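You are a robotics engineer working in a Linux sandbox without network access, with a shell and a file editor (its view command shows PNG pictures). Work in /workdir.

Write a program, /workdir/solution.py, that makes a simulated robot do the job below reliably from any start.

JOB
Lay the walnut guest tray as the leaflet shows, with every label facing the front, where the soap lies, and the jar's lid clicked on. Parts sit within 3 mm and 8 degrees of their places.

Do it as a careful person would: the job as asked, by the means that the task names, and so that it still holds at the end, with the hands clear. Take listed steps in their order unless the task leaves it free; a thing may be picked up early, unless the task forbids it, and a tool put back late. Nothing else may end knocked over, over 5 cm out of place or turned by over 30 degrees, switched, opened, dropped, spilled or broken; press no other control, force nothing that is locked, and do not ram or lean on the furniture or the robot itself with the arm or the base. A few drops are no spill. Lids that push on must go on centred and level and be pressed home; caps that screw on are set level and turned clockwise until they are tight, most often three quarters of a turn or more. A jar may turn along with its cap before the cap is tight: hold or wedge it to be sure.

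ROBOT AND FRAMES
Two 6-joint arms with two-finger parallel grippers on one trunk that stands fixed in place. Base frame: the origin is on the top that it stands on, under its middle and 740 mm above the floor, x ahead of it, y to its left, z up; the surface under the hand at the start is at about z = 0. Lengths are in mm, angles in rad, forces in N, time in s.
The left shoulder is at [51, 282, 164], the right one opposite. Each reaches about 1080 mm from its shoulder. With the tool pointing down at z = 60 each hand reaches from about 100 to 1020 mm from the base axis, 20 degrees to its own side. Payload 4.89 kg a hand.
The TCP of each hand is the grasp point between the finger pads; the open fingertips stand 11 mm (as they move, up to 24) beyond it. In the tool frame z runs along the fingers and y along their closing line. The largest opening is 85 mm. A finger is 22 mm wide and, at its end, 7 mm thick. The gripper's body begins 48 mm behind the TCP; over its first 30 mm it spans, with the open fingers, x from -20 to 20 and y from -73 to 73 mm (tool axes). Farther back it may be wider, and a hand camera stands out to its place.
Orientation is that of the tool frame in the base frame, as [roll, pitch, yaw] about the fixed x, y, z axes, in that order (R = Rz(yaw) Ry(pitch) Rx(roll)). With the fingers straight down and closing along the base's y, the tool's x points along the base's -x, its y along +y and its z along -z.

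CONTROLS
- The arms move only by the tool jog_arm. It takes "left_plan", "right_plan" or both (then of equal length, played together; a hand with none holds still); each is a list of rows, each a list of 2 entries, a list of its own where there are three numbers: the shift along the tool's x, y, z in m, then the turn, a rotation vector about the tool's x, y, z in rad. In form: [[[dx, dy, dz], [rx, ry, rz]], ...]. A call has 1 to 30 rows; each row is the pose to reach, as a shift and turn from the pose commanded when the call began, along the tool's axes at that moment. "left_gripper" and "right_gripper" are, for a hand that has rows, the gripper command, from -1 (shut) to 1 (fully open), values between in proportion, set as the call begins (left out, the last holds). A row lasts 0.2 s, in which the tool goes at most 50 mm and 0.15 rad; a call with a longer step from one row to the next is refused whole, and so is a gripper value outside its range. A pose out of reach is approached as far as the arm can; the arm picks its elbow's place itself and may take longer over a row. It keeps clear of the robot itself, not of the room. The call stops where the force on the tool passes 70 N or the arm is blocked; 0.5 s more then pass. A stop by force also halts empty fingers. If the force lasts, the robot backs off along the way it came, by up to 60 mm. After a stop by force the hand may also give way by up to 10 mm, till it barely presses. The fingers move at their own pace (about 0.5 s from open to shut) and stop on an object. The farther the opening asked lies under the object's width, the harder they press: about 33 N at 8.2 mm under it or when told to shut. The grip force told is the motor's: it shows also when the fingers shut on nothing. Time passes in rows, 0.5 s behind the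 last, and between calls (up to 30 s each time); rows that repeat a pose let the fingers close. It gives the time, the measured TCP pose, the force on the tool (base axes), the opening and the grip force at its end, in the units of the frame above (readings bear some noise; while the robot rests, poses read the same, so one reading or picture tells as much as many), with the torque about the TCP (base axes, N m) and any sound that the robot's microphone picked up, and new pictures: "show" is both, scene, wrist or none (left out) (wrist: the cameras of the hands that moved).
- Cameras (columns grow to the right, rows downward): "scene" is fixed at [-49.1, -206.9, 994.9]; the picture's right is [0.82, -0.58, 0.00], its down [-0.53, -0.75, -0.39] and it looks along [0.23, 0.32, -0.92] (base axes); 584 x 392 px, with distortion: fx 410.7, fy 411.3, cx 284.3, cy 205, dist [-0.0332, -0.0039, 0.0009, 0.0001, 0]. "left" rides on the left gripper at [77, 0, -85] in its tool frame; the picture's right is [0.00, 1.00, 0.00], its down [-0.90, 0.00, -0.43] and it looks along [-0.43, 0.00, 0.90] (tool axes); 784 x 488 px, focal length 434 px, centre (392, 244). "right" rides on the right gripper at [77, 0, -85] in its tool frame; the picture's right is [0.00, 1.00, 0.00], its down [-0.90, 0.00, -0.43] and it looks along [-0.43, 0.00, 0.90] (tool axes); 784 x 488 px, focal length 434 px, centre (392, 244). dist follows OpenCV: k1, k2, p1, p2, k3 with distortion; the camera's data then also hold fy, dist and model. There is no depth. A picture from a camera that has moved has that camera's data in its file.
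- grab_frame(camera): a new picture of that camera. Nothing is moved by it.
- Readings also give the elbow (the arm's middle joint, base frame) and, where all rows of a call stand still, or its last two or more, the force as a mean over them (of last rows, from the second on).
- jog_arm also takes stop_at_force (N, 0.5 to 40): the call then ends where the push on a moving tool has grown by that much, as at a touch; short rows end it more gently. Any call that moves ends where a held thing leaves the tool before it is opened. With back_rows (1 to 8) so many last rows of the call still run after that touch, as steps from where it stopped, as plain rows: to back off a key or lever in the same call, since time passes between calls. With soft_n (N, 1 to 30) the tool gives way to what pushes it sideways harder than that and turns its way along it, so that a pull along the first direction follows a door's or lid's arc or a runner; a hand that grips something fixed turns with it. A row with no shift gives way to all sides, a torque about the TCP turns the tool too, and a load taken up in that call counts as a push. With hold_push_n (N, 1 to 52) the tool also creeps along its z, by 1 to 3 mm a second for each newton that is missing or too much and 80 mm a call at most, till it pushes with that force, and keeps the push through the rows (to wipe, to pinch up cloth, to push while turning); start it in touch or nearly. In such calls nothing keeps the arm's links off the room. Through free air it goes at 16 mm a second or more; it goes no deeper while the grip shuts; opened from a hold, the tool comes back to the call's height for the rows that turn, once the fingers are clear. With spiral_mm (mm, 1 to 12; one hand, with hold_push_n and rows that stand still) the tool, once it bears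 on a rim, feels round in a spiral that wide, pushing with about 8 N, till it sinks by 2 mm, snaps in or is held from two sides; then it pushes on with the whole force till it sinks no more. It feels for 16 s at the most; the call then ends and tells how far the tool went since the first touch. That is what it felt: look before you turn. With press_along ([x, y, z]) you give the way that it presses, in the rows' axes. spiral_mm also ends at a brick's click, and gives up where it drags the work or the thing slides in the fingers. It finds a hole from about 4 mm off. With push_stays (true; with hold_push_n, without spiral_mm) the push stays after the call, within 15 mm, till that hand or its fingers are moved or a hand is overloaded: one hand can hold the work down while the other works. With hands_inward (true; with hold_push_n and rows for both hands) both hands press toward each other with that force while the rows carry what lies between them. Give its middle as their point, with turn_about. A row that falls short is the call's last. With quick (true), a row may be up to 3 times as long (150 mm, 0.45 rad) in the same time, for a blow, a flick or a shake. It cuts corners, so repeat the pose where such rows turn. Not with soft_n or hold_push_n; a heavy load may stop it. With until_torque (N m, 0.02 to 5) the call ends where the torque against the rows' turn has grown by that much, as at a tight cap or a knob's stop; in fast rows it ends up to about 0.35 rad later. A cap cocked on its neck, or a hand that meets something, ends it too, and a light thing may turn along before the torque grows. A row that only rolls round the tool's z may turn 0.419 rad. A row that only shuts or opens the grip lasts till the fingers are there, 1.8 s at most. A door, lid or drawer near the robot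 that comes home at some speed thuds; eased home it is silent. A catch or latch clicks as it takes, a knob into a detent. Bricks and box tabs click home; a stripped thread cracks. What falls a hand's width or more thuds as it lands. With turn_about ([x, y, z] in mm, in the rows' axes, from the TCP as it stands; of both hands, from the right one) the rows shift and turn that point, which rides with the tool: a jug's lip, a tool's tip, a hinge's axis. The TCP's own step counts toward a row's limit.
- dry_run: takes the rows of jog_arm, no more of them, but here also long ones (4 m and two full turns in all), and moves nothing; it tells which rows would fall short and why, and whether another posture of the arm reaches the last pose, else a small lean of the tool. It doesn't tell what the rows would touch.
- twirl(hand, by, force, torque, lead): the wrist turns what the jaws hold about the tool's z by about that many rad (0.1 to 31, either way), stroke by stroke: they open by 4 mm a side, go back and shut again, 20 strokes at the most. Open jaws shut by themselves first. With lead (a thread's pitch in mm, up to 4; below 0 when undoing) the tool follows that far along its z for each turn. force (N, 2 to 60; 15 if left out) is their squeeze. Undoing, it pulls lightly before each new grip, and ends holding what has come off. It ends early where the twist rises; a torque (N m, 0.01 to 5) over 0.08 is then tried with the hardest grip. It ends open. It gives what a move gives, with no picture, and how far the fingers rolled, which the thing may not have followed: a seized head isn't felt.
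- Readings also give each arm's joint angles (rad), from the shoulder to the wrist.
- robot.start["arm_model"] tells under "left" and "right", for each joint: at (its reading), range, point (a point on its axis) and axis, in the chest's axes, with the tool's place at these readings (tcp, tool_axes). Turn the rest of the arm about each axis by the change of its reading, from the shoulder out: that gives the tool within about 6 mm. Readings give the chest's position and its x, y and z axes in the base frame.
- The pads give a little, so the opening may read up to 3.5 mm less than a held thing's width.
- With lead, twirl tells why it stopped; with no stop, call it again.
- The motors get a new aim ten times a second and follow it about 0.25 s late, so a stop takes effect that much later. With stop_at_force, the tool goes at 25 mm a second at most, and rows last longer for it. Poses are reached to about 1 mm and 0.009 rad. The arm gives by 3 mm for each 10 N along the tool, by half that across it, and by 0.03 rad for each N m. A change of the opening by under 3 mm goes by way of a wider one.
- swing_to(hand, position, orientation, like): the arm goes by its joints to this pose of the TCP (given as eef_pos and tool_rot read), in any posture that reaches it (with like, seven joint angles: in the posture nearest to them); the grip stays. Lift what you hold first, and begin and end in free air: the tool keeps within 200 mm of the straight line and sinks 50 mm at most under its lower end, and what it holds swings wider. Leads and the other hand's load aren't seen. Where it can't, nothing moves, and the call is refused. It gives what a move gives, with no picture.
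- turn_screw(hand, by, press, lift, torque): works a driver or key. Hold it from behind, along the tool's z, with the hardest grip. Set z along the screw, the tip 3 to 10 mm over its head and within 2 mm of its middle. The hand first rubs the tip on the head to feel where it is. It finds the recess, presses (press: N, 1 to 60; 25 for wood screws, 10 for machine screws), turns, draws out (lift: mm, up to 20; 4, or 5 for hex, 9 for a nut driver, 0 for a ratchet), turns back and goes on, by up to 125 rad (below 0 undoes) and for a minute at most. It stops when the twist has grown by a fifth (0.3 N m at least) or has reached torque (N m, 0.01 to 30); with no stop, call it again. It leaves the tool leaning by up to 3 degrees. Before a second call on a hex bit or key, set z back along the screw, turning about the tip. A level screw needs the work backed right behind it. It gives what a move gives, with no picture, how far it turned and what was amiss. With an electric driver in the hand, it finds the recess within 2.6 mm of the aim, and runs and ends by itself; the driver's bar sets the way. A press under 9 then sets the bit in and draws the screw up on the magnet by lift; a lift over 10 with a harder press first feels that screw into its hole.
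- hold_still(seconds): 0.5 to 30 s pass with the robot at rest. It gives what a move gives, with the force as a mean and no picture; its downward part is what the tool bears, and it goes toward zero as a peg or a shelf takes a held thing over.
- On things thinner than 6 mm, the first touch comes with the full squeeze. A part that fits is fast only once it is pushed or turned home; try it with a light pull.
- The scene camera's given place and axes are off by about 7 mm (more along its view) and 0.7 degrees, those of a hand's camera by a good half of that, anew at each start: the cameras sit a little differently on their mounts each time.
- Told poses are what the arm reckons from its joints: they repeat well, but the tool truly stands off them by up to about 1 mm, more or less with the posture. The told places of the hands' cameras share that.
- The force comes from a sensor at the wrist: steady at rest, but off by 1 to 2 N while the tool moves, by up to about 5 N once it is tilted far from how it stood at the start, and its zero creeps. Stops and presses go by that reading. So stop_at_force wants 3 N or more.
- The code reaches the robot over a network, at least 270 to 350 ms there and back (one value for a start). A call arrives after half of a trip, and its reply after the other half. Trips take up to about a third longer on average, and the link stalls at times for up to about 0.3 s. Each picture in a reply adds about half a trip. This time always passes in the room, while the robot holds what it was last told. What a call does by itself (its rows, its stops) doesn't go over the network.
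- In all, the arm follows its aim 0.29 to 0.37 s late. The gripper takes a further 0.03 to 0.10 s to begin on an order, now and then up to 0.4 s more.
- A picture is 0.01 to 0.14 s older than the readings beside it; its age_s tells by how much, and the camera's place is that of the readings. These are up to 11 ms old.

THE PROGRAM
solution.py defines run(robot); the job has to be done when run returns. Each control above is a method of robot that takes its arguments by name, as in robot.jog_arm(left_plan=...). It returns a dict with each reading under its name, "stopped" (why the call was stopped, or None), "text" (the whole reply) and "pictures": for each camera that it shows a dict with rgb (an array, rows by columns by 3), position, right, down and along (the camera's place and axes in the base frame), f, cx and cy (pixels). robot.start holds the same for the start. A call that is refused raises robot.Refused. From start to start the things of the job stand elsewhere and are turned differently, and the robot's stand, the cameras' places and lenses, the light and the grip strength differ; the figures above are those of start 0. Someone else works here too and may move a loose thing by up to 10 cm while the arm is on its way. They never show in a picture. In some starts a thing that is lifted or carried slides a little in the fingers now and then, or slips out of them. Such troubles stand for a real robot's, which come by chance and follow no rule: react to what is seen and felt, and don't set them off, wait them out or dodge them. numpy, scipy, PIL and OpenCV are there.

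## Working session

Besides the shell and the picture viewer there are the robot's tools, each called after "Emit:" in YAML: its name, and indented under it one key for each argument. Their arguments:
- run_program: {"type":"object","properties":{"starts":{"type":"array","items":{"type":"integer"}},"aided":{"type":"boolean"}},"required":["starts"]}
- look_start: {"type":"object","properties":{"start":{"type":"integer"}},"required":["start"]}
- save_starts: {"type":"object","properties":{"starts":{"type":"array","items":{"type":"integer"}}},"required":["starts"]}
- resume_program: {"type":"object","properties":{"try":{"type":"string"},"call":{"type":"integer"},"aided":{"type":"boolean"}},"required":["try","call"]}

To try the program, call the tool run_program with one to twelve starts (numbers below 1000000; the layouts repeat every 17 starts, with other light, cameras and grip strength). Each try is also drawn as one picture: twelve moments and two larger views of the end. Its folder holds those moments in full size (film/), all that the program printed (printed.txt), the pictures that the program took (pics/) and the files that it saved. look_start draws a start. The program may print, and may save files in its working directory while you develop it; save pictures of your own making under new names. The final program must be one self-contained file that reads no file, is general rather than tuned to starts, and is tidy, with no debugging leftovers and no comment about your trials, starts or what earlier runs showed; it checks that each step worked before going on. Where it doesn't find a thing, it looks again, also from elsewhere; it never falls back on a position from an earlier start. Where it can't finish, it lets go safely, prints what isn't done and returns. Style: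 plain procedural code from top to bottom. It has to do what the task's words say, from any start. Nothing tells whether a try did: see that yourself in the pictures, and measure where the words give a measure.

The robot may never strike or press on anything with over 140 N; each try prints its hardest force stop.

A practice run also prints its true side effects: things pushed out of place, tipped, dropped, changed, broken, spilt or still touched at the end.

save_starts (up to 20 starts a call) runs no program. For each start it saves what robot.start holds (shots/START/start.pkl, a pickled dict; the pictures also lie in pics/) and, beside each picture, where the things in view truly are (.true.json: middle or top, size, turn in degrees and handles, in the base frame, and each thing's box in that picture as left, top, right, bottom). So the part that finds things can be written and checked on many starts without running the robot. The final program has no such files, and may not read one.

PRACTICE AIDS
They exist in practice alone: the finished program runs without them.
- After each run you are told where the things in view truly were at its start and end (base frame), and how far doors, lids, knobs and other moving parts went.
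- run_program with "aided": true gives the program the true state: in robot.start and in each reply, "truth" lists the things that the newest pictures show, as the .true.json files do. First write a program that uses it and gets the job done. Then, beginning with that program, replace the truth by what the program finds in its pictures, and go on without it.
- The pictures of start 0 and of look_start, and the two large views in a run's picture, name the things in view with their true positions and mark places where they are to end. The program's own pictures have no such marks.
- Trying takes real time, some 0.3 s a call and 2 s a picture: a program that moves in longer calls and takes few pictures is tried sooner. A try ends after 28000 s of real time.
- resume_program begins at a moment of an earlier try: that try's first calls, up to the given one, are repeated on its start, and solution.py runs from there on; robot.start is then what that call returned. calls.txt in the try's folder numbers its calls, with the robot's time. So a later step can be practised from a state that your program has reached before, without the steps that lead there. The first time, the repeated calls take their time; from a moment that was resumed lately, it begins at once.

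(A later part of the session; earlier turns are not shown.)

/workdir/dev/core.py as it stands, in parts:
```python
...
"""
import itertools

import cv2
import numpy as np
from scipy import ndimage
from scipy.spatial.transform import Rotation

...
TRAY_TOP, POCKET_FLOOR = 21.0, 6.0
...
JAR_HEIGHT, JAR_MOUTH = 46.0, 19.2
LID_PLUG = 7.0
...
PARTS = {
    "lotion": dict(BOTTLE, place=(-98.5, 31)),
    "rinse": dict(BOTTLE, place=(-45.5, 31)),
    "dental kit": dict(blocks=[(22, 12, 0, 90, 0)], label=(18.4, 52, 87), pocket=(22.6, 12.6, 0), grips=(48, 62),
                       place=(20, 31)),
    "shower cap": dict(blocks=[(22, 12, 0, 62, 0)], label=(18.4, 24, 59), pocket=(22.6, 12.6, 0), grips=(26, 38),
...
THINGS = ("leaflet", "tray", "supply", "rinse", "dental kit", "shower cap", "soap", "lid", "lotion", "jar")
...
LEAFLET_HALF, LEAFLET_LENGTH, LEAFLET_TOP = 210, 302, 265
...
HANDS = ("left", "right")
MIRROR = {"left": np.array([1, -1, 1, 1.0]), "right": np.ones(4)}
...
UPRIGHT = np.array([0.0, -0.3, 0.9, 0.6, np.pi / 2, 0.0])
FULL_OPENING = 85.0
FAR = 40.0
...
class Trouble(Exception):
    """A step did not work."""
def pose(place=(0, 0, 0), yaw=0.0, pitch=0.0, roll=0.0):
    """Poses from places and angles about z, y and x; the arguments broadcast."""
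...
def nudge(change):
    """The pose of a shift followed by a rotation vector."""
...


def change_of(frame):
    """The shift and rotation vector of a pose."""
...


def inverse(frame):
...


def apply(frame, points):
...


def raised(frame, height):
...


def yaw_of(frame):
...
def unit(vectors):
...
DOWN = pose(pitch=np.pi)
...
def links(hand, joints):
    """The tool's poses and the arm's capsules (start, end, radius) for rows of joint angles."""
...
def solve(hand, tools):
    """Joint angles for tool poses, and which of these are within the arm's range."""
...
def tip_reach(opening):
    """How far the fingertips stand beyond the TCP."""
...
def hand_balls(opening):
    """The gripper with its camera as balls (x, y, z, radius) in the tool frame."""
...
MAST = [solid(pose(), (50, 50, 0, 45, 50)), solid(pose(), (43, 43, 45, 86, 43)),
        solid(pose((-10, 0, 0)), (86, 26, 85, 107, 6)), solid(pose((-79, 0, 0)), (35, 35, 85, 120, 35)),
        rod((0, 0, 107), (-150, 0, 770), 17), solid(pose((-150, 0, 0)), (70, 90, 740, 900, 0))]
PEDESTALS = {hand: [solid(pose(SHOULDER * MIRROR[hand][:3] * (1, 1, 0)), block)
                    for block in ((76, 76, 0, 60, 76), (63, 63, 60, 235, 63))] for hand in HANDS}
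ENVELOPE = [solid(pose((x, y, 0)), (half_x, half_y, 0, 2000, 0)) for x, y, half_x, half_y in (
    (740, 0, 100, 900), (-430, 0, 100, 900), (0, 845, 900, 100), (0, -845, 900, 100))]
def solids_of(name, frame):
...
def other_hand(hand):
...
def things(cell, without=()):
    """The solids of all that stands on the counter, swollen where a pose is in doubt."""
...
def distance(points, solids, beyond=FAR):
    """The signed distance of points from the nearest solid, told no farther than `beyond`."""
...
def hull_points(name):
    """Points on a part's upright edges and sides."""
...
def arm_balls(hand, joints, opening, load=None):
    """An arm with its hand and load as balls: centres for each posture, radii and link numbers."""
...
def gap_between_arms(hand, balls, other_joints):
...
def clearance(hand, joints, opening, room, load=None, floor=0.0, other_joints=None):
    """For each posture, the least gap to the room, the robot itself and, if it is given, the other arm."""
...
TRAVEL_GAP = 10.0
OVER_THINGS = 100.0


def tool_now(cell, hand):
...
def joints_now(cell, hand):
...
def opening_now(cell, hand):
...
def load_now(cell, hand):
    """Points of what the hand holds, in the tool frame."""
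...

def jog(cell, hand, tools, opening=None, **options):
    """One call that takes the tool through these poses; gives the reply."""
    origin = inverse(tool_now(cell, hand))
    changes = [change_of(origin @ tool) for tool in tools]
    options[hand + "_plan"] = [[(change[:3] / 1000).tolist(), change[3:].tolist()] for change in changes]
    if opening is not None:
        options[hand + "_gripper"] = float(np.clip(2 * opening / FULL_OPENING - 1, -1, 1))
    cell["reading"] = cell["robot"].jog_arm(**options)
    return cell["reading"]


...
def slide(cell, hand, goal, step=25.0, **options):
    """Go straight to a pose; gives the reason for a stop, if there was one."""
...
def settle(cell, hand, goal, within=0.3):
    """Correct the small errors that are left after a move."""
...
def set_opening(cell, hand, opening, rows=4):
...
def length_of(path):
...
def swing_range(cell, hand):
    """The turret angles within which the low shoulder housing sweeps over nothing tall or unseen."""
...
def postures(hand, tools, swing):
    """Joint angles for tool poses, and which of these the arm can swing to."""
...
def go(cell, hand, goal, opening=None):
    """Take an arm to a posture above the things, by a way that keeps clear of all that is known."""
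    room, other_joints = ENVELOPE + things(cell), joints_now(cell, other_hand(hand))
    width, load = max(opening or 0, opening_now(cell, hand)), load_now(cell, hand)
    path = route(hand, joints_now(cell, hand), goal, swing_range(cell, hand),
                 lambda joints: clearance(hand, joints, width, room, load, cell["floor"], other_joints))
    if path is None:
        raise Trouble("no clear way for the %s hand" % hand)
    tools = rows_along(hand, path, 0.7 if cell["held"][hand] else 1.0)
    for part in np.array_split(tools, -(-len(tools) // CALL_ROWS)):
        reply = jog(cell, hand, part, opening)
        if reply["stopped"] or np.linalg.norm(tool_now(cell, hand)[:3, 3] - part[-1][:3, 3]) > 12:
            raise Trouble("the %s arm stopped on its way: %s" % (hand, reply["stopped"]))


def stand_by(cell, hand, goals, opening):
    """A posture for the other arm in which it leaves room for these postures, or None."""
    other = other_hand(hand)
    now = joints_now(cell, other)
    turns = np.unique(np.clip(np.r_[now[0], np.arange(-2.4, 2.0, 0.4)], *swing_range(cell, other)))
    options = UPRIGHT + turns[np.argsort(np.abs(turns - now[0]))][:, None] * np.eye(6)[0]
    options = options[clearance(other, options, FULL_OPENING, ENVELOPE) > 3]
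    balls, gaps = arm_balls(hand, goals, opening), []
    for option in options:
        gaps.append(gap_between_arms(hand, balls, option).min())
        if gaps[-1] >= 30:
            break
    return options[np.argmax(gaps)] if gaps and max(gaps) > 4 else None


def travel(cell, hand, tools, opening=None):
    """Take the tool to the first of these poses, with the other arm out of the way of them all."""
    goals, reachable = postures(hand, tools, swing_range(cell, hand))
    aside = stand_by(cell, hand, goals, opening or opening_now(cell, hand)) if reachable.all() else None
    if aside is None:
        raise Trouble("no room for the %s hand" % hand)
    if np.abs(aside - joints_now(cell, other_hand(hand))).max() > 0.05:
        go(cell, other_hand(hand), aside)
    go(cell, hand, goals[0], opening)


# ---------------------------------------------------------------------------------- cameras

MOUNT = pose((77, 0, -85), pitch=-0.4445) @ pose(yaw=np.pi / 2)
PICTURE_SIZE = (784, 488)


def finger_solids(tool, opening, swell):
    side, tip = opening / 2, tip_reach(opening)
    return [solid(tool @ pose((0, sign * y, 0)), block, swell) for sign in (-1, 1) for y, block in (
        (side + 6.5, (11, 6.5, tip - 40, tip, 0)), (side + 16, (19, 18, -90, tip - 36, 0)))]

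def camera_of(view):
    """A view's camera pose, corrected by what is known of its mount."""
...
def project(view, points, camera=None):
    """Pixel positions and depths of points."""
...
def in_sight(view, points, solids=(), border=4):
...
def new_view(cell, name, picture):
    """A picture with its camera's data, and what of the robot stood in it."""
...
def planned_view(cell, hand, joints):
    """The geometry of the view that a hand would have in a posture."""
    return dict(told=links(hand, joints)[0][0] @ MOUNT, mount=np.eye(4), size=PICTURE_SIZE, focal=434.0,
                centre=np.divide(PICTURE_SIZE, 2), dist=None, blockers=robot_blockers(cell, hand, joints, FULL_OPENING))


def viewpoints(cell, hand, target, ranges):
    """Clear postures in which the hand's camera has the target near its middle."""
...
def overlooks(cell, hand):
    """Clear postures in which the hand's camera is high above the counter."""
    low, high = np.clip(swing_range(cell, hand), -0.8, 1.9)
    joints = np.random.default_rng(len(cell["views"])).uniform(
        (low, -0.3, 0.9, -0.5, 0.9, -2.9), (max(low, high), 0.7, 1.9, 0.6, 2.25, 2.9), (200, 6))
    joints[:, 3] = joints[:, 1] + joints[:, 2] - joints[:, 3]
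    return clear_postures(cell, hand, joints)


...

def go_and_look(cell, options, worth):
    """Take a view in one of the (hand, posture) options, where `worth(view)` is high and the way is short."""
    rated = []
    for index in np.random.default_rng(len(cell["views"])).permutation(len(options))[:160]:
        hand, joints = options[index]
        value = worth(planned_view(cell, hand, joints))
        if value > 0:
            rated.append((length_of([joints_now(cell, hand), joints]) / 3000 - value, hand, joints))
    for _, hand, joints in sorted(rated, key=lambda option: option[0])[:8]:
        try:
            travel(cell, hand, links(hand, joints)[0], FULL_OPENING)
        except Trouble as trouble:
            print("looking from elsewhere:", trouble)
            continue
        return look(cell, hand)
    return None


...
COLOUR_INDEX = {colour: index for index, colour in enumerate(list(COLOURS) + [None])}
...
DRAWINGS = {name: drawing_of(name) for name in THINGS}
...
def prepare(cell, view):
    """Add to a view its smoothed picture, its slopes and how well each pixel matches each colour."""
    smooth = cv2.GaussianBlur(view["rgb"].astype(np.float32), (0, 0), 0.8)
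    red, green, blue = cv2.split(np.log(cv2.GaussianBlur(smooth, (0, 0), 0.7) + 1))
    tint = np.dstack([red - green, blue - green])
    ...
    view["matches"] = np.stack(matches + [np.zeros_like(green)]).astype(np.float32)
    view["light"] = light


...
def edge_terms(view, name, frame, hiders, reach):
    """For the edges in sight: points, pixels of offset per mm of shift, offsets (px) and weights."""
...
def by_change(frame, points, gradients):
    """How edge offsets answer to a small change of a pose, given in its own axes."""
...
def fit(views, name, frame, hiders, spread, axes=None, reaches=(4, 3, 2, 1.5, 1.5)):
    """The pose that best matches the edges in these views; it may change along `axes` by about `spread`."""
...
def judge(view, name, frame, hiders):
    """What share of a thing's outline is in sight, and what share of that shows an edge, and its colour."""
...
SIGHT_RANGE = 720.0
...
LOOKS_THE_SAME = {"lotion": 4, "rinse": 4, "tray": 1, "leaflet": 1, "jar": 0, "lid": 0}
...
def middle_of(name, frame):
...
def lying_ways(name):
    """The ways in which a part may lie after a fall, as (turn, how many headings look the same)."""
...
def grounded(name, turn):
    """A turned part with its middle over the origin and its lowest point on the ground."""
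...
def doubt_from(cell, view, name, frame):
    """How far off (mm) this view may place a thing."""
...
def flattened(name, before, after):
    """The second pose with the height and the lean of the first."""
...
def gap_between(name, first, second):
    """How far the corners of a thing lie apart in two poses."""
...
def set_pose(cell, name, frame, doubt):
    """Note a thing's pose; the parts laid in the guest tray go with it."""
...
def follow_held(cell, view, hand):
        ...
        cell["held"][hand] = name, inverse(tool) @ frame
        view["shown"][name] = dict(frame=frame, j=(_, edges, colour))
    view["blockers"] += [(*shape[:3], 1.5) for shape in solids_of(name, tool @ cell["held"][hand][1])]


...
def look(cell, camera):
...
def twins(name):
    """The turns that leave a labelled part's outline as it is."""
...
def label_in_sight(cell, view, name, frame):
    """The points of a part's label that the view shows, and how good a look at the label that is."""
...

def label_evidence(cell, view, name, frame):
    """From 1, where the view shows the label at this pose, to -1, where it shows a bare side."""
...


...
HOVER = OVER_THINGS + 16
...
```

View /workdir/tmp/a.png

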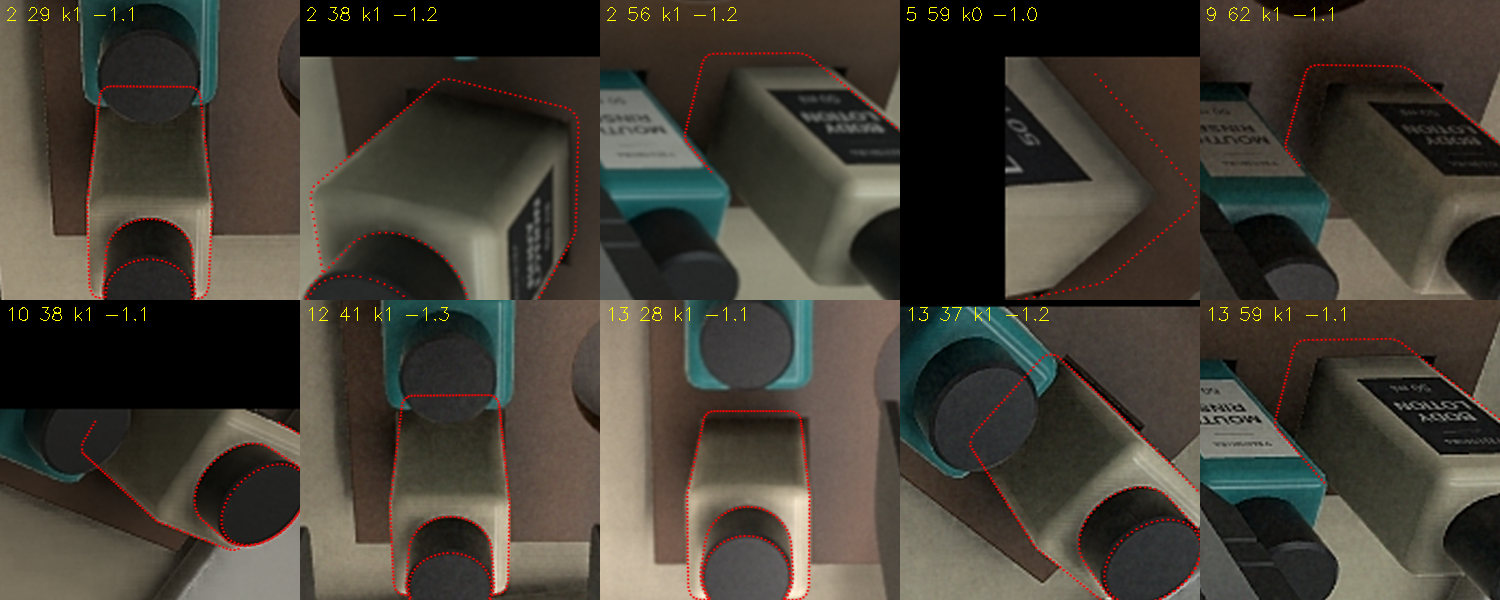

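```bash
cd /workdir && python - <<'E'
p='src/e_find.py'; s=open(p).read()
a=s.index('def label_evidence(')
s=s[:a]+'''def label_evidence(cell, views, name, frame):
    """From 1, where the views show the label at this pose, to -1, where they show a bare side."""
    total, weight = 0.0, 0.0
    for view in views:
        points, worth = label_in_sight(cell, view, name, frame)
        if worth > 0:
            column, row = project(view, points)[0].round().astype(int).T
            matches = view["matches"][:, row, column].mean(1)
            total += worth * (matches[COLOUR_INDEX["black" if name == "lotion" else "pale"]] - matches[COLOUR_INDEX[name]])
            weight += worth
    return total / max(weight, 0.8)
'''
s=s.replace("dict(frame=frame, j=(_, edges, colour))","dict(frame=frame)")
open(p,'w').write(s)
p='src/d_see.py'; s=open(p).read()
s=s.replace('''    view["light"] = light
''','')
open(p,'w').write(s)

p='src/b_motion.py'; s=open(p).read()
s=s.replace('''    cell["reading"] = cell["robot"].jog_arm(**options)
    return cell["reading"]
''','''    reply = cell["reading"] = cell["robot"].jog_arm(**options)
    cell["heard"] += re.findall(r"heard: (.*)", reply["text"])
    if cell["held"][hand] and (opening_now(cell, hand) < held_width(cell, hand) - 5 or "left the tool" in (reply["stopped"] or "")):
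        name, in_hand = cell["held"][hand]
        cell["held"][hand] = None
        lose(cell, name, tool_now(cell, hand) @ in_hand)
        raise Trouble("the %s slipped out of the fingers" % name)
    return reply
''')
s=s.replace('''def jog(cell''','''def held_width(cell, hand):
    name, in_hand = cell["held"][hand]
    return 2 * PARTS[name]["blocks"][0][int(abs(in_hand[1, 1]) > 0.7)]


def jog(cell''')
s=s.replace('"""One call that takes the tool through these poses; gives the reply."""','"""One call that takes the tool through these poses and checks that its load stayed; gives the reply."""')
s=s.replace('''    """Take an arm to a posture above the things, by a way that keeps clear of all that is known."""''','''    """Take an arm to a posture above the things, if there is a way that keeps clear of all that is known."""''')
s=s.replace('''        raise Trouble("no clear way for the %s hand" % hand)
''','''        return False
''')
s=s.replace('''reply["stopped"]))


def stand_by''','''reply["stopped"]))
    return True


def stand_by''')
a=s.index('def stand_by(')
s=s[:a]+'''def stand_by(cell, hand, goals, opening):
    """The postures in which the other arm leaves room for these postures, with that room, the best first."""
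    other = other_hand(hand)
    now = joints_now(cell, other)
    turns = np.unique(np.clip(np.r_[now[0], np.arange(-2.4, 2.0, 0.4)], *swing_range(cell, other)))
    options = np.array([(turn, *posture[1:]) for turn in turns for posture in (UPRIGHT, LEANING_BACK)])
    options = options[clearance(other, options, FULL_OPENING, ENVELOPE) > 3]
    balls, rated = arm_balls(hand, goals, opening), []
    for option in sorted(options, key=lambda option: length_of([now, option])):
        rated.append((min(gap_between_arms(hand, balls, option).min(), 30), option))
        if rated[-1][0] == 30:
            break
    return sorted((entry for entry in rated if entry[0] > 4), key=lambda entry: -entry[0])


def travel(cell, hand, tools, opening=None):
    """Take the tool to the first of these poses, with the other arm out of the way of them all, if that can be done."""
    goals, reachable = postures(hand, tools, swing_range(cell, hand))
    if not reachable.all():
        return False
    other = other_hand(hand)
    for _, aside in stand_by(cell, hand, goals, opening or opening_now(cell, hand))[:2]:
        if np.abs(aside - joints_now(cell, other)).max() < 0.05 or go(cell, other, aside):
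            if go(cell, hand, goals[0], opening):
                return True
    return False


def rise(cell, hand):
    """Lift a hand straight up until it and its load are above the things."""
    tool = tool_now(cell, hand)
    centres, radii, link = arm_balls(hand, joints_now(cell, hand), opening_now(cell, hand), load_now(cell, hand))
    height = HOVER - (centres[0, :, 2] - radii)[link > 6].min()
    if height > 4 and slide(cell, hand, raised(tool, height)):
        raise Trouble("the %s hand was stopped as it rose" % hand)
'''
s=s.replace("OVER_THINGS = 100.0\n","OVER_THINGS = 100.0\nHOVER = OVER_THINGS + 16\n")
open(p,'w').write(s)
p='src/a_model.py'; s=open(p).read()
s=s.replace("import itertools\n","import itertools\nimport re\n").replace("from scipy import ndimage\n","")
s=s.replace("FULL_OPENING = 85.0","LEANING_BACK = np.array([0.0, -0.6, 0.9, 0.3, np.pi / 2, 0.0])\nFULL_OPENING = 85.0")
open(p,'w').write(s)

p='src/c_camera.py'; s=open(p).read()
a=s.index('def go_and_look(')
s=s[:a]+'''def go_and_look(cell, options, worth):
    """Take a view in one of the (hand, posture) options, where `worth(view)` is high and the way is short."""
    rated = []
    for index in cell["random"].permutation(len(options))[:200]:
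        hand, joints = options[index]
        value = worth(planned_view(cell, hand, joints))
        if value > 0:
            rated.append((length_of([joints_now(cell, hand), joints]) / 3000 - value, hand, joints))
    for _, hand, joints in sorted(rated, key=lambda option: option[0])[:8]:
        if travel(cell, hand, links(hand, joints)[0], FULL_OPENING):
            return look(cell, hand)
    return None
'''
s=s.replace('''np.random.default_rng(len(cell["views"])).uniform(''','''cell["random"].uniform(''')
s=s.replace('''    return dict(told=links(hand, joints)[0][0] @ MOUNT,''','''    return dict(camera=hand, told=links(hand, joints)[0][0] @ MOUNT,''')
open(p,'w').write(s)
E
cat > src/f_search.py <<'E'


# ---------------------------------------------------------------------------------- looking about

UNCALIBRATED, ON_TRAY, ON_SUPPLY, SCENE_CALIBRATED = 0.025, 0.004, 0.007, 0.006
SEEN_FROM_A_HAND = 22.0


def counter_grid():
    x, y = np.mgrid[-130:480:25, -500:510:25].reshape(2, -1)
    points = np.c_[x, y, np.full(len(x), 25.0)]
    return points[distance(points, MAST + PEDESTALS["left"] + PEDESTALS["right"]) > 10]


def covered(cell, view, points):
    """At which of these points a part would show in the view."""
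    near = np.linalg.norm(points - camera_of(view)[:3, 3], axis=1) < SIGHT_RANGE - 60
    return near & in_sight(view, points, things(cell, [name for name in THINGS if name != "leaflet"]), 25)


def search(cell, names):
    """Look over the counter, first where they were last seen, until a hand's camera has shown these things."""
    points = counter_grid()
    weights = np.ones(len(points))
    for name in names:
        if name in cell["last seen"]:
            weights += 100 * np.exp(-(np.linalg.norm(points[:, :2] - cell["last seen"][name][:2, 3], axis=1) / 130) ** 2)
            cell["unseen"] = points[weights > 40]
    for attempt in range(16):
        missing = [name for name in names if name not in cell["poses"]]
        vague = [name for name in names if name in PARTS and name not in missing and cell["doubts"][name] > SEEN_FROM_A_HAND]
        if not missing and not (vague and attempt < 8):
            break
        if attempt == 8:
            cell["fallen"] = {name: np.eye(4) for name in missing if name in PARTS} | cell["fallen"]
        if "leaflet" in cell["poses"]:
            cell["floor"] = OVER_THINGS
        weights *= distance(points, things(cell, ["tray", "supply"])) > 0
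        spots = np.vstack([points] + [middle_of(name, cell["poses"][name]) for name in vague])
        shares = np.r_[weights / weights.sum() * (4 if missing else 0), np.full(len(vague), 1.0)]
        options = overlooks(cell, "left") + overlooks(cell, "right")
        if attempt > 1:
            options += [option for hand in HANDS for option in viewpoints(
                cell, hand, spots[cell["random"].choice(len(spots), p=shares / shares.sum())], (380, 450))]
        view = go_and_look(cell, options, lambda view: shares[covered(cell, view, spots)].sum())
        if view is not None:
            weights[covered(cell, view, points)] *= 0.2
            cell["unseen"] = cell["unseen"][~covered(cell, view, cell["unseen"])]
    cell["unseen"] = points[:0]
    return all(name in cell["poses"] for name in names)


def solve_mount(cell, views, name):
    """The mount of a camera and the pose of a thing with which all its views of that thing agree."""
    known, doubt, hiders = cell["poses"][name], cell["doubts"][name], things(cell, [name])
    spread = np.array([doubt, doubt, 0.5, 0.001, 0.001, doubt / 100, 5, 5, 5, 0.012, 0.012, 0.012])
    change, prior = np.zeros(12), np.diag(4 / spread ** 2)
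    seen = [fit([view], name, view["shown"][name]["fitted"], hiders, (10, 10, 10, 0.03, 0.03, 0.1)) for view in views]
    terms = [edge_terms(view, name, frame, hiders, 1.5) for view, frame in zip(views, seen)]
    for _ in range(4):
        normal, right, misses = prior.copy(), -prior @ change, []
        for view, fitted, (points, gradients, _, weights) in zip(views, seen, terms):
            frame, camera = known @ nudge(change[:6]), view["told"] @ nudge(change[6:])
            apart = apply(camera @ inverse(camera_of(view)), points) - apply(frame @ inverse(fitted), points)
            offsets = (apart * gradients).sum(1)
            rows = np.c_[by_change(frame, points, gradients), -by_change(camera, points, gradients)]
            normal += rows.T * weights @ rows / 8
            right += rows.T * weights @ offsets / 8
            misses.append(np.sqrt(np.average(offsets ** 2, weights=weights + 1e-9)))
        change += np.linalg.solve(normal, right)
    return nudge(change[6:]), known @ nudge(change[:6]), np.array(misses)


def calibrate(cell, hand, name, error):
    """Find how a hand's camera sits on its mount, from views of one of the trays with the hand turned differently."""
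    views, headings = [], []
    corners = DRAWINGS[name][0][0]
    marks = np.mgrid[-1:1:7j, -1:1:3j, 1:2].reshape(3, -1).T * corners.max(0)
    for _ in range(7):
        frame, hiders = cell["poses"][name], things(cell, [name])

        def worth(view):
            share, eye = in_sight(view, apply(frame, marks), hiders).mean(), camera_of(view)
            novelty = min([np.linalg.norm(eye[:3, 0] - heading) for heading in headings] + [1.5])
            return (share > 0.55) * (2 + 2 * share + novelty - np.linalg.norm(eye[:3, 3] - frame[:3, 3]) / 300)

        view = go_and_look(cell, viewpoints(cell, hand, middle_of(name, frame), (200, 250, 310, 400)), worth)
        if view is None:
            return False
        headings.append(camera_of(view)[:3, 0])
        if name in view["shown"]:
            views.append(view)
        if len(views) >= 4:
            mount, frame, misses = solve_mount(cell, views, name)
            if misses.max() < 1.5:
                cell["mounts"][hand][:], cell["errors"][hand] = mount, error
                set_pose(cell, name, flattened(name, cell["poses"][name], frame), 300 * error)
                for view in views:
                    study(cell, view)
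                return True
            del views[misses.argmax()]
    return False


def calibrate_cameras(cell):
    """Calibrate each camera that still needs it and now can be."""
    for hand in sorted(HANDS, key=lambda hand: cell["poses"]["tray"][1, 3] * MIRROR[hand][1]):
        if cell["errors"][hand] > ON_TRAY and not calibrate(cell, hand, "tray", ON_TRAY):
            if cell["errors"][hand] > ON_SUPPLY and "supply" in cell["poses"]:
                calibrate(cell, hand, "supply", ON_SUPPLY)
    if cell["errors"]["scene"] > SCENE_CALIBRATED and cell["doubts"]["tray"] < 3:
        view = look(cell, "scene")
        if "tray" in view["shown"]:
            cell["mounts"]["scene"][:], cell["errors"]["scene"] = solve_mount(cell, [view], "tray")[0], SCENE_CALIBRATED
            study(cell, view)


def label_odds(cell, views, name):
    """For each of a part's twin poses, the evidence that it is the true one."""
    frames = cell["poses"][name] @ twins(name)
    odds = np.array([label_evidence(cell, views, name, frame) for frame in frames])
    was_up = cell["fallen"].get(name, np.eye(4))[:3, 2]
    return odds + np.minimum(frames[:, :3, 2] @ was_up, 0) * (0.6 if name in cell["fallen"] else 2) + 0.05 * np.einsum(
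        "kij,ij->k", frames[:, :3, :3], cell["fallen"].get(name, np.zeros((4, 4)))[:3, :3])


def examine(cell, name):
    """Look at a part from close by until its pose and the side of its label are certain."""
    views, headings, labelled = [], [], "label" in PARTS[name]
    for attempt in range(10):
        if name not in cell["poses"] and not search(cell, [name]):
            raise Trouble("the %s is nowhere to be seen" % name)
        frame, hiders = cell["poses"][name], things(cell, [name])
        views = [view for view in views if np.linalg.norm(
            middle_of(name, view["shown"][name]["frame"]) - middle_of(name, frame)) < 6]
        odds = label_odds(cell, views, name) if labelled else np.ones(1)
        certain = not labelled or odds.max() > 0.5 or np.sort(odds)[-2] < -0.4 < odds.max()
        if len(views) >= 2 and (certain or attempt > 6):
            lean = 0.2 if name in cell["fallen"] else 0.002
            fitted = fit(views[-3:], name, views[-1]["shown"][name]["fitted"] if lean > 0.1 else frame, hiders,
                         (4, 4, 40 * lean, lean, lean, 0.1))
            level = flattened(name, frame, fitted)
            best = fitted if gap_between(name, level, fitted) > 3.5 else level
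            set_pose(cell, name, best @ twins(name)[label_odds(cell, views, name).argmax()] if labelled else best, 1.0)
            cell["fallen"].pop(name, None)
            cell["examined"].add(name)
            return
        unknown = [] if certain else [frame @ twin for twin, odd in zip(twins(name), odds) if odd > -0.4]
        corners = apply(frame, hull_points(name))

        def worth(view):
            share, ray = in_sight(view, corners, hiders, 20).mean(), camera_of(view)[:3, 3] - corners.mean(0)
            novelty = min([np.linalg.norm(unit(ray) - heading) for heading in headings] + [0.7])
            sides = sum(label_in_sight(cell, view, name, side)[1] for side in unknown)
            return (share > 0.55) * (2 + 2 * share + 1.5 * novelty + sides - doubt_from(cell, view, name, frame))

        hands = [hand for hand in HANDS if cell["errors"][hand] < UNCALIBRATED] or HANDS
        view = go_and_look(cell, [option for hand in hands for option in viewpoints(
            cell, hand, corners.mean(0), (220, 280, 350, 440))], worth)
        if view is None:
            continue
        headings.append(unit(camera_of(view)[:3, 3] - corners.mean(0)))
        if name in view["shown"]:
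            views.append(view)
        elif name in cell["poses"] and not views and len(headings) % 3 == 0:
            lose(cell, name, frame)
    raise Trouble("the %s does not show clearly" % name)
E
cat > src/g_plan.py <<'E'


# ---------------------------------------------------------------------------------- choosing grips

TILTS = (0.0, 0.3, -0.3, 0.55, -0.55, 0.8, -0.8)
FINGER_PLAY = 13.0
GRIP_GAP = 2.0


def is_round(name):
    return LOOKS_THE_SAME.get(name) == 0


def place_of(cell, name):
    """Where a part belongs."""
    if name == "lid":
        return raised(cell["poses"]["jar"], JAR_HEIGHT - LID_PLUG)
    return cell["poses"]["tray"] @ pose((*PARTS[name]["place"], POCKET_FLOOR))


def grips(name, frame):
    """The ways to hold a part that rests at `frame`: tool poses in its frame, widths, and (yaw, tilt, tips' height)."""
    half_x, half_y = PARTS[name]["blocks"][0][:2]
    yaws = np.arange(0, 2 * np.pi, np.pi / (8 if is_round(name) else 2))
    ways = np.array(list(itertools.product(yaws, TILTS, PARTS[name]["grips"])))
    yaw, tilt, height = ways.T
    widths = 2 * np.where(np.abs(np.cos(yaw)) > 0.5, half_y, half_x)
    along, sideways = np.eye(3)[2], np.round(frame[2, :3]) * (1, 1, 0)
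    pads = (height + 11 * np.abs(np.sin(tilt)) + 8 * np.cos(tilt))[:, None] * along
    pads += sideways * max(19 - np.abs(sideways) @ (half_x, half_y, 0), 0)
    tools = pose(pads, yaw, tilt) @ DOWN @ pose((8 - tip_reach(widths))[:, None] * along)
    if frame[2, 2] < -0.7:
        tools = pose(along * PARTS[name]["blocks"][0][3]) @ DOWN @ tools
    return tools, widths, ways


def column(tools, name, frame):
    """Tool poses from a hover, in which a part that rested at `frame` clears all others, down to the grip."""
    hover = HOVER - min(apply(frame, hull_points(name))[:, 2].min(), 12)
    return np.stack([raised(tools, height) for height in (hover, 65, 35, 15, 0)], -3)


def grip_gaps(cell, hand, name, frame, in_part, widths):
    """For grips of a part at `frame`, the least gap on the way down to each; -1 where there is no way."""
    tools = frame @ in_part
    joints, reachable = postures(hand, column(tools, name, frame), swing_range(cell, hand))
    joints, reachable = joints.reshape(len(tools), -1, 6), reachable.reshape(len(tools), -1).all(1)
    reachable &= (np.ptp(joints[..., 5], axis=1) < 1) & (tools[:, 2, 2] < -0.5)
    room, gaps = ENVELOPE + things(cell, [name]), np.full(len(tools), -1.0)
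    for width in np.unique(widths[reachable]):
        chosen = reachable & (widths == width)
        around = clearance(hand, joints[chosen].reshape(-1, 6), width + FINGER_PLAY, room).reshape(chosen.sum(), -1)
        balls = hand_balls(width + FINGER_PLAY)
        own = distance(apply(tools[chosen], balls[:, :3]), solids_of(name, frame)) - balls[:, 3]
        gaps[chosen] = np.where(own.min(1) > 3, (around - (8, 4, 2, 0, 0)).min(1), -1)
    return gaps


def room_beside(cell, hand, name, frame, grip, width):
    """How much room the other arm can leave for a grip."""
    options = stand_by(cell, hand, solve(hand, column(frame @ grip, name, frame))[0], width + FINGER_PLAY)
    return options[0][0] if options else 0


def grip_table(cell, name, frame, choice):
    """A pose of a part, a choice of grips, and for each hand the gaps of these grips; those that failed have none."""
    gaps = {hand: grip_gaps(cell, hand, name, frame, *choice[:2]) for hand in HANDS}
    for hand, tool in cell["failed"].get(name, []):
        gaps[hand][np.abs((frame @ choice[0] - tool)[:, :3] * (1, 1, 1, 0.01)).max((1, 2)) < 0.2] = -1
    return frame, choice, gaps


def best_grip(cell, name, start, goal):
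    """The best hand and grip to take a part from one pose to another, given as grip tables, or None."""
    in_part, widths, ways = start[1]
    options, plans = [], []
    for hand in HANDS:
        for first, second in itertools.product(*(np.flatnonzero(table[2][hand] > GRIP_GAP) for table in (start, goal))):
            if first == second or (is_round(name) and start[0][2, 2] > 0.7 and (ways[first, 1:] == ways[second, 1:]).all()):
                cost = 3 / start[2][hand][first] + 3 / goal[2][hand][second] + 2 * ways[first, 1] ** 2 + ways[first, 2] / 100
                options.append((cost + 40 * cell["errors"][hand], hand, first, second))
    for cost, hand, first, second in sorted(options)[:30]:
        if plans and cost > min(plan["cost"] for plan in plans):
            break
        room = min(room_beside(cell, hand, name, table[0], in_part[index], widths[first])
                   for table, index in ((start, first), (goal, second)))
        if room > 0:
            plans.append(dict(hand=hand, grip=in_part[first], width=widths[first], cost=cost + 12 / room - 0.4))
    return min(plans, key=lambda plan: plan["cost"], default=None)


def free_spots(cell, name, turn=np.eye(4)):
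    """Poses on the open counter between the things, where a part can be set down for a new grip."""
    x, y = np.mgrid[-60:400:15, -400:400:15].reshape(2, -1)
    spots = np.c_[x, y, np.full(len(x), 3.0)]
    counter = cv2.convexHull(np.array(cell["stood"], np.float32))
    spots = spots[[cv2.pointPolygonTest(counter, (float(x), float(y)), False) >= 0 for x, y, _ in spots]]
    solids = things(cell, [name]) + MAST + PEDESTALS["left"] + PEDESTALS["right"]
    low, high = distance(spots, solids, 70), distance(spots + (0, 0, 60), solids, 110)
    room = np.minimum(low + 40, high) * (low > np.linalg.norm(apply(turn, hull_points(name))[:, :2], axis=1).max() + 8)
    chosen = []
    for index in np.argsort(-room)[:np.count_nonzero(room)]:
        if all(np.linalg.norm(spots[index] - spot) > 45 for spot in chosen):
            chosen.append(spots[index])
    return [pose((*spot[:2], 0), yaw) @ turn for spot in chosen[:8] for yaw in np.arange(0, 2 * np.pi, np.pi / 3)]


def plan_move(cell, name):
    """A hand and grip that take a part to its place, or else to a spot from which another grip does better."""
    frame = cell["poses"][name]
    choice, upright = grips(name, frame), grips(name, np.eye(4))
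    start, plans = grip_table(cell, name, frame, choice), []
    if frame[2, 2] < -0.7:
        spots = free_spots(cell, name, grounded(name, lying_ways(name)[0][0]))
        return next((dict(plan, spot=spot) for spot in spots for plan in [
            best_grip(cell, name, start, grip_table(cell, name, spot, choice))] if plan), None)
    goal = grip_table(cell, name, place_of(cell, name), upright)
    direct = frame[2, 2] > 0.7 and best_grip(cell, name, start, goal)
    if direct:
        plans.append(direct)
    for spot in free_spots(cell, name):
        if len(plans) > 5 or (direct and direct["cost"] < 2.4):
            break
        there = grip_table(cell, name, spot, choice)
        first = best_grip(cell, name, start, there)
        second = first and best_grip(cell, name, there if frame[2, 2] > 0.7 else grip_table(cell, name, spot, upright), goal)
        if second:
            plans.append(dict(first, cost=first["cost"] + second["cost"] + 0.3, spot=spot))
    return min(plans, key=lambda plan: plan["cost"], default=None)
E
cat > src/h_handle.py <<'E'


# ---------------------------------------------------------------------------------- handling

SQUEEZE = 9.0
LAST_LOOK = 45.0
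TOLERANCE, TURN_TOLERANCE = 3.0, np.radians(8)


def downward(cell, hand):
    """Straight down, in the tool's axes."""
    return (-tool_now(cell, hand)[2, :3]).tolist()


def descend(cell, hand, goal):
    """Go to a pose among the things, where nothing should be touched."""
    if slide(cell, hand, goal, stop_at_force=8):
        raise Trouble("the %s hand met something" % hand)


def take(cell, name, plan):
    """Grip a part as planned, if it is still where it was, and lift it."""
    hand, grip, width, planned = plan["hand"], plan["grip"], plan["width"], cell["poses"][name]
    attempt = (hand, planned @ grip)
    cell["failed"].setdefault(name, []).append(attempt)
    if not travel(cell, hand, column(planned @ grip, name, planned), width + FINGER_PLAY):
        raise Trouble("there is no clear way to the %s" % name)
    for height in (LAST_LOOK, 0):
        look(cell, hand)
        frame = cell["poses"].get(name)
        if name not in cell["examined"] or gap_between(name, planned, frame) > 6:
            cell["examined"].discard(name)
            raise Trouble("the %s has been moved" % name)
        if grip_gaps(cell, hand, name, frame, grip[None], np.array([width]))[0] < 0.5:
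            raise Trouble("there is too little room beside the %s" % name)
        descend(cell, hand, raised(frame @ grip, height))
    settle(cell, hand, frame @ grip)
    set_opening(cell, hand, width - SQUEEZE, 5)
    if abs(opening_now(cell, hand) - width + 1) > 3.5:
        set_opening(cell, hand, max(width, opening_now(cell, hand)) + FINGER_PLAY)
        cell["examined"].discard(name)
        raise Trouble("the fingers did not close on the %s" % name)
    cell["failed"][name].pop()
    cell["held"][hand], cell["last seen"][name] = (name, inverse(grip)), cell["poses"].pop(name)
    rise(cell, hand)


def carry(cell, hand, goal):
    """Bring a held part over a pose; gives the turn with which it came, as a round part may have any, or None."""
    name, in_hand = cell["held"][hand]
    width = held_width(cell, hand)
    turns = pose(yaw=np.arange(16 if is_round(name) else 1) * np.pi / 8)
    choice = turns @ inverse(in_hand)
    gaps = grip_gaps(cell, hand, name, goal, choice, np.full(len(turns), width))
    for index in np.argsort(-gaps)[:np.count_nonzero(gaps > 0.5)]:
        if travel(cell, hand, column(goal @ choice[index], name, goal)):
            return turns[index]
        cell["failed"].setdefault(name, []).append((hand, goal @ choice[index]))
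    return None


def let_go(cell, hand, frame):
    """Open the fingers round a part that rests at `frame`, and leave it."""
    name, width = cell["held"][hand][0], held_width(cell, hand)
    cell["held"][hand] = None
    set_pose(cell, name, frame, 2.0)
    set_opening(cell, hand, width + FINGER_PLAY - 3)
    rise(cell, hand)


def set_down(cell, hand, spot):
    """Stand a held part on a free spot, if there is a way there."""
    turn = carry(cell, hand, spot)
    if turn is None:
        return False
    look(cell, hand)
    name, in_hand = cell["held"][hand]
    tool = spot @ turn @ inverse(in_hand)
    slide(cell, hand, raised(tool, 8), stop_at_force=4) or slide(cell, hand, raised(tool, -10), 2.0, stop_at_force=4)
    let_go(cell, hand, spot @ turn)
    if name not in look(cell, hand)["shown"]:
        cell["examined"].discard(name)
    return True


def aim(cell, hand, turn):
    """The tool's pose that puts a held part in its place, from one picture of both the part and the guest tray."""
    view = look(cell, hand)
    name, in_hand = cell["held"][hand]
    hiders, known = things(cell, ["tray"]), cell["poses"]["tray"]
    tray = flattened("tray", known, fit([view], "tray", known, hiders, (2, 2, 0.5, 0.001, 0.001, 0.02), None, (8, 6, 4, 3, 2, 2)))
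    if judge(view, "tray", tray, hiders)[1] > 0.6:
        set_pose(cell, "tray", tray, 1.5)
    return place_of(cell, name) @ turn @ inverse(in_hand)


def put_in_place(cell, hand):
    """Lower a held part into its place, feeling for the hole if it lands on the rim."""
    name = cell["held"][hand][0]
    depth = LID_PLUG if name == "lid" else TRAY_TOP - POCKET_FLOOR
    for _ in range(3):
        expected = place_of(cell, name)
        turn = carry(cell, hand, expected)
        if turn is None:
            raise Trouble("there is no clear way to the place of the %s" % name)
        tool = aim(cell, hand, turn)
        if gap_between(name, expected, place_of(cell, name)) < 6:
            break
    for radius in (3, 4, 6):
        slide(cell, hand, raised(tool, depth + 6), stop_at_force=6)
        tool = aim(cell, hand, turn)
        settle(cell, hand, raised(tool, depth + 4))
        touched = slide(cell, hand, raised(tool, -9), 2.0, stop_at_force=4)
        if touched and tool_now(cell, hand)[2, 3] - tool[2, 3] > 0.55 * depth:
            jog(cell, hand, [tool_now(cell, hand)] * 2, hold_push_n=8, spiral_mm=radius, press_along=downward(cell, hand))
        if tool_now(cell, hand)[2, 3] - tool[2, 3] < 0.55 * depth:
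            let_go(cell, hand, place_of(cell, name) @ turn)
            cell["placed"].add(name)
            return
    raise Trouble("the %s does not go into its place" % name)


def is_in_place(cell, view, name):
    """Whether a view shows a laid part in its place, with its label to the front; None if it cannot tell."""
    goal, hiders = place_of(cell, name), things(cell, [name])
    if judge(view, name, goal, hiders)[0] < 0.35:
        return None
    frame = fit([view], name, goal, hiders, (1, 1, 2, 0.01, 0.01, 0.02), None, (6, 5, 4, 3, 2, 2))
    _, edges, colour = judge(view, name, frame, hiders)
    error = change_of(inverse(goal) @ frame)
    if "label" in PARTS[name] and label_evidence(cell, [view], name, frame) < -0.6:
        return False
    if edges > 0.6 and np.linalg.norm(error[:3]) < TOLERANCE and np.linalg.norm(error[3:]) < TURN_TOLERANCE:
        return True
    return False if edges < 0.45 or colour < 0.1 or np.linalg.norm(error[:3]) > 1.5 * TOLERANCE else None


def confirm(cell, names, view=None):
    """Look until each of these laid parts is seen in its place, or twice seen not to be; those count as lost."""
    votes, headings = dict.fromkeys(names, 0), []
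    for _ in range(6):
        for name in list(votes) if view else []:
            verdict = is_in_place(cell, view, name)
            votes[name] += verdict is False
            if votes[name] == 2:
                lose(cell, name, place_of(cell, name))
            if verdict or votes[name] == 2:
                del votes[name]
        if not votes:
            return
        frames = {name: place_of(cell, name) for name in votes}
        middle = np.mean([middle_of(name, frame) for name, frame in frames.items()], axis=0)

        def worth(view):
            shares = [in_sight(view, apply(frame, hull_points(name)), things(cell, [name])).mean() + (
                label_in_sight(cell, view, name, frame)[1] if "label" in PARTS[name] else 0) for name, frame in frames.items()]
            ray = unit(camera_of(view)[:3, 3] - middle)
            return 2 * np.mean(shares) + 2 * min([np.linalg.norm(ray - heading) for heading in headings] + [0.5])

        hands = [hand for hand in HANDS if cell["errors"][hand] == min(cell["errors"].values())] or HANDS
        view = go_and_look(cell, [option for hand in hands for option in viewpoints(cell, hand, middle, (260, 330))], worth)
        headings += [unit(camera_of(view)[:3, 3] - middle)] if view else []


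def press_lid(cell):
    """Press the lid home with shut fingertips on its middle, until it clicks."""
    lid = place_of(cell, "lid")
    yaw, tilt = np.array(list(itertools.product(np.arange(16) * np.pi / 8, TILTS[:5]))).T
    tips = np.c_[11 * np.sign(tilt), np.zeros(len(tilt)), np.full(len(tilt), -tip_reach(0))]
    choice = pose((0, 0, PARTS["lid"]["blocks"][0][3] + 5), yaw, tilt) @ DOWN @ pose(tips)
    options = [(3 / gap + 4 * tilt[index] ** 2 + length_of([joints_now(cell, hand), solve(hand, lid @ choice[index])[0][0]]) / 5000,
                hand, index) for hand in HANDS
               for index, gap in enumerate(grip_gaps(cell, hand, "lid", lid, choice, np.zeros(len(choice)))) if gap > GRIP_GAP]
    for _, hand, index in sorted(options)[:12]:
        if not travel(cell, hand, column(lid @ choice[index], "lid", lid), 0):
            continue
        descend(cell, hand, raised(lid @ choice[index], 6))
        slide(cell, hand, raised(lid @ choice[index], -9), 2.0, stop_at_force=4)
        for push in (10, 15, 22, 30, 40):
            jog(cell, hand, [tool_now(cell, hand)] * 4, hold_push_n=push, press_along=downward(cell, hand))
            if has_clicked(cell) and push > 10:
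                break
        rise(cell, hand)
        return


def has_clicked(cell):
    return any("snap" in sound or "click" in sound for sound in cell["heard"])


def recover(cell):
    """After trouble: both hands empty and above the things."""
    for hand in HANDS:
        try:
            rise(cell, hand)
            if cell["held"][hand]:
                name, in_hand = cell["held"][hand]
                if not any(set_down(cell, hand, spot) for spot in free_spots(cell, name) + [cell["last seen"][name]]):
                    slide(cell, hand, raised(tool_now(cell, hand), -1.5 * HOVER), 5.0, stop_at_force=4)
                    let_go(cell, hand, tool_now(cell, hand) @ in_hand)
                    lose(cell, name, cell["poses"][name])
        except (Trouble, cell["robot"].Refused) as trouble:
            print("while recovering:", trouble)


def lay(cell, name):
    """Bring one part to its place, in as many moves as that takes."""
    for _ in range(10):
        if name in cell["placed"] or (name == "lid" and "jar" not in cell["placed"]):
            return
        try:
            lost = [part for part in cell["fallen"] if part not in cell["poses"] and part not in cell["given up"]]
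            if not search(cell, lost):
                cell["given up"].update(part for part in lost if part not in cell["poses"])
            if name not in cell["poses"]:
                return
            calibrate_cameras(cell)
            if name not in cell["examined"]:
                examine(cell, name)
            plan = plan_move(cell, name)
            if plan is None:
                cell["examined"].discard(name)
                cell["failed"].pop(name, None)
                raise Trouble("no grip takes the %s to its place" % name)
            take(cell, name, plan)
            if "spot" not in plan:
                cell["heard"].clear()
                put_in_place(cell, plan["hand"])
                confirm(cell, [name], look(cell, plan["hand"]))
            elif not set_down(cell, plan["hand"], plan["spot"]):
                raise Trouble("there is no clear way to set the %s down" % name)
        except (Trouble, cell["robot"].Refused) as trouble:
            print("trying again:", trouble)
            recover(cell)


def stand_upright(cell):
    for hand in HANDS:
        go(cell, hand, np.r_[joints_now(cell, hand)[0], UPRIGHT[1:]])


def survey(cell):
    """Find all the things; tells whether the guest tray is among them."""
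    study(cell, new_view(cell, "scene", cell["robot"].start["pictures"]["scene"]))
    stand_upright(cell)
    look(cell, "scene")
    search(cell, THINGS)
    cell["floor"] = OVER_THINGS
    cell["stood"] = [frame[:2, 3] for frame in cell["poses"].values()]
    return "tray" in cell["poses"]


def new_cell(robot):
    cameras = HANDS + ("scene",)
    return {"robot": robot, "reading": robot.start, "heard": [], "random": np.random.default_rng(0),
            "mounts": {camera: np.eye(4) for camera in cameras}, "errors": dict.fromkeys(cameras, UNCALIBRATED),
            "tints": {camera: [] for camera in cameras}, "floor": LEAFLET_TOP + 20, "unseen": counter_grid(),
            "poses": {}, "doubts": {}, "last seen": {}, "fallen": {}, "failed": {}, "held": dict.fromkeys(HANDS),
            "examined": set(), "placed": set(), "given up": set()}


def run(robot):
    cell, clicked = new_cell(robot), False
    try:
        for _ in range(3 if survey(cell) else 0):
            for name in PARTS:
                if name not in cell["placed"]:
                    lay(cell, name)
            if "lid" in cell["placed"] and not clicked:
                press_lid(cell)
                clicked = has_clicked(cell)
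            confirm(cell, [name for name in PARTS if name in cell["placed"]])
            clicked &= "lid" in cell["placed"]
            if clicked and len(cell["placed"]) == len(PARTS):
                break
        stand_upright(cell)
    except (Trouble, robot.Refused) as trouble:
        print("stopping:", trouble)
        recover(cell)
    undone = ["the %s is not in its place" % name for name in PARTS if name not in cell["placed"]]
    undone += [] if clicked else ["the lid is not clicked on"]
    print("Not done: " + "; ".join(undone) if undone else "The guest tray is laid.")
E
cat > dev/watch.py <<'E'
import pickle,time,traceback,builtins,functools
NAMES={'walnut guest tray':'tray','body lotion bottle':'lotion','mouth rinse bottle':'rinse','dental kit carton':'dental kit','shower cap carton':'shower cap','wrapped face soap':'soap','cotton pad jar':'jar','bamboo jar lid':'lid','guest tray leaflet':'leaflet','white supply tray':'supply'}
LOG=open('log.txt','w'); KEEP=[]; CUR={}
np.set_printoptions(suppress=True,precision=2,linewidth=170)
def log(*a): builtins.print(*a,file=LOG,flush=True)
def print(*a):
    log('PRINT',*a)
    if not str(a[0]).startswith('trying'): builtins.print(*a)
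class Spy:
    def __init__(s,robot): s.r=robot; s.start=robot.start; s.Refused=robot.Refused; s.n=0; s.last=robot.start.get('truth')
    def __getattr__(s,n):
        def f(**k):
            o=getattr(s.r,n)(**k); s.n+=1
            if n not in ('grab_frame','dry_run'):
                odd=[l for l in o['text'].split('\n') if not re.match(r'(clock|left_|right_|chest|left joints|right joints|head pan|stops so|truth|hardest press)',l) and 'by as much as was asked' not in l]
                if odd: log('  !',s.n,o['clock'],odd)
            if o.get('pictures'): s.last=o.get('truth')
            if 'spiral_mm' in k: log('  SPIRAL',k['spiral_mm'])
            return o
        return f
STACK=[]
def traced(name,show=lambda r:''):
    g=globals(); inner=g[name]
    def f(cell,*a,**k):
        STACK.append(name); t=time.process_time()
        try:
            r=inner(cell,*a,**k)
            log(' '*len(STACK)+name,*[x for x in a if isinstance(x,str)],'->',show(r),'| call',cell['robot'].n,'clock',cell['reading']['clock'],'cpu',round(time.process_time()-t))
            return r
        finally: STACK.pop()
    g[name]=f
for n_ in('examine','take','put_in_place','confirm','press_lid','recover','survey'): traced(n_)
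for n_ in('calibrate','set_down'): traced(n_,str)
traced('plan_move',lambda p:p and (p['hand'],round(float(p['cost']),2),'tilt',round(float(np.arccos(min(1,abs(p['grip'][2,2])))),2),p['spot'][:3,3] if 'spot' in p else ''))
_study,_lose,_place,_mount,_run,_new=study,lose,is_in_place,solve_mount,run,new_cell
def study(cell,view):
    before=dict(cell['poses']); held=dict(cell['held']); again='truth' in view
    if not again:
        view['truth']=cell['robot'].last
        KEEP.append({k:v for k,v in view.items() if k not in('rgb','shown')}|dict(jpg=cv2.imencode('.png',view['rgb'])[1],mount=view['mount'].copy(),blockers=list(view['blockers']),stack=list(STACK),call=cell['robot'].n,tints={k:v[:1500] for k,v in cell['tints'].items() if k==view['camera']},cell={k:(v.copy() if hasattr(v,'copy') else v) for k,v in cell.items() if k in('poses','doubts','fallen','placed','held','errors','examined','last seen')}))
    _study(cell,view); notes=[]
    for n,f in cell['poses'].items():
        if n not in before: notes.append(f'+{n}{f[:3,3].round()}'+('' if f[2,2]>.9 else 'LYING'))
        elif np.linalg.norm(f[:3,3]-before[n][:3,3])>max(8,2*KEEP[-1]['cell']['doubts'].get(n,0)): notes.append(f'MOVED {n}{(f-before[n])[:3,3].round()}')
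    for h,x in held.items():
        if x and cell['held'][h] and h==view['camera']: notes.append(f"held{change_of(cell['held'][h][1]@inverse(x[1]))[:3].round(1)}"+('' if x[0] in view['shown'] else 'UNSEEN'))
    for t in view['truth'] or []:
        n=NAMES.get(t['name'])
        if n in view['shown'] and n in cell['poses']:
            e=np.linalg.norm(cell['poses'][n][:2,3]-t['centre'][:2])
            if t['tilt']<5 and e>2.5+1.5*cell['doubts'][n]: notes.append(f"ERR {n} {e:.0f}/{cell['doubts'][n]:.0f}")
            if n in cell['examined'] and 'label' in PARTS[n] and t['tilt']<5 and abs((np.degrees(yaw_of(cell['poses'][n]))-t['yaw']+180)%360-180)>6: notes.append(f"YAWERR {n} {np.degrees(yaw_of(cell['poses'][n])):.0f} {t['yaw']}")
    log('      view',len(KEEP)-1,'again' if again else '',view['camera'][0],STACK[-1:],''.join(n[:2] for n in view['shown']),*notes)
    return view
def lose(cell,name,frame): log('  LOSE',name,frame[:3,3]); _lose(cell,name,frame)
def is_in_place(cell,view,name):
    r=_place(cell,view,name)
    if not r: log('      inplace',name,r)
    return r
def solve_mount(cell,views,name):
    r=_mount(cell,views,name); log('      mount',change_of(r[0])*(1,1,1,57,57,57),'miss',r[2]); return r
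def run(robot):
    try: _run(Spy(robot))
    except Exception as e: log(traceback.format_exc()); builtins.print('EXC',repr(e)[:150])
    pickle.dump(KEEP,open('views.pkl','wb'))
E
python dev/build.py dev/watch.py; python -c "import sys; sys.path.insert(0,'dev'); import core"; wc -l dev/core.py
```

```text
1675 dev/core.py
```

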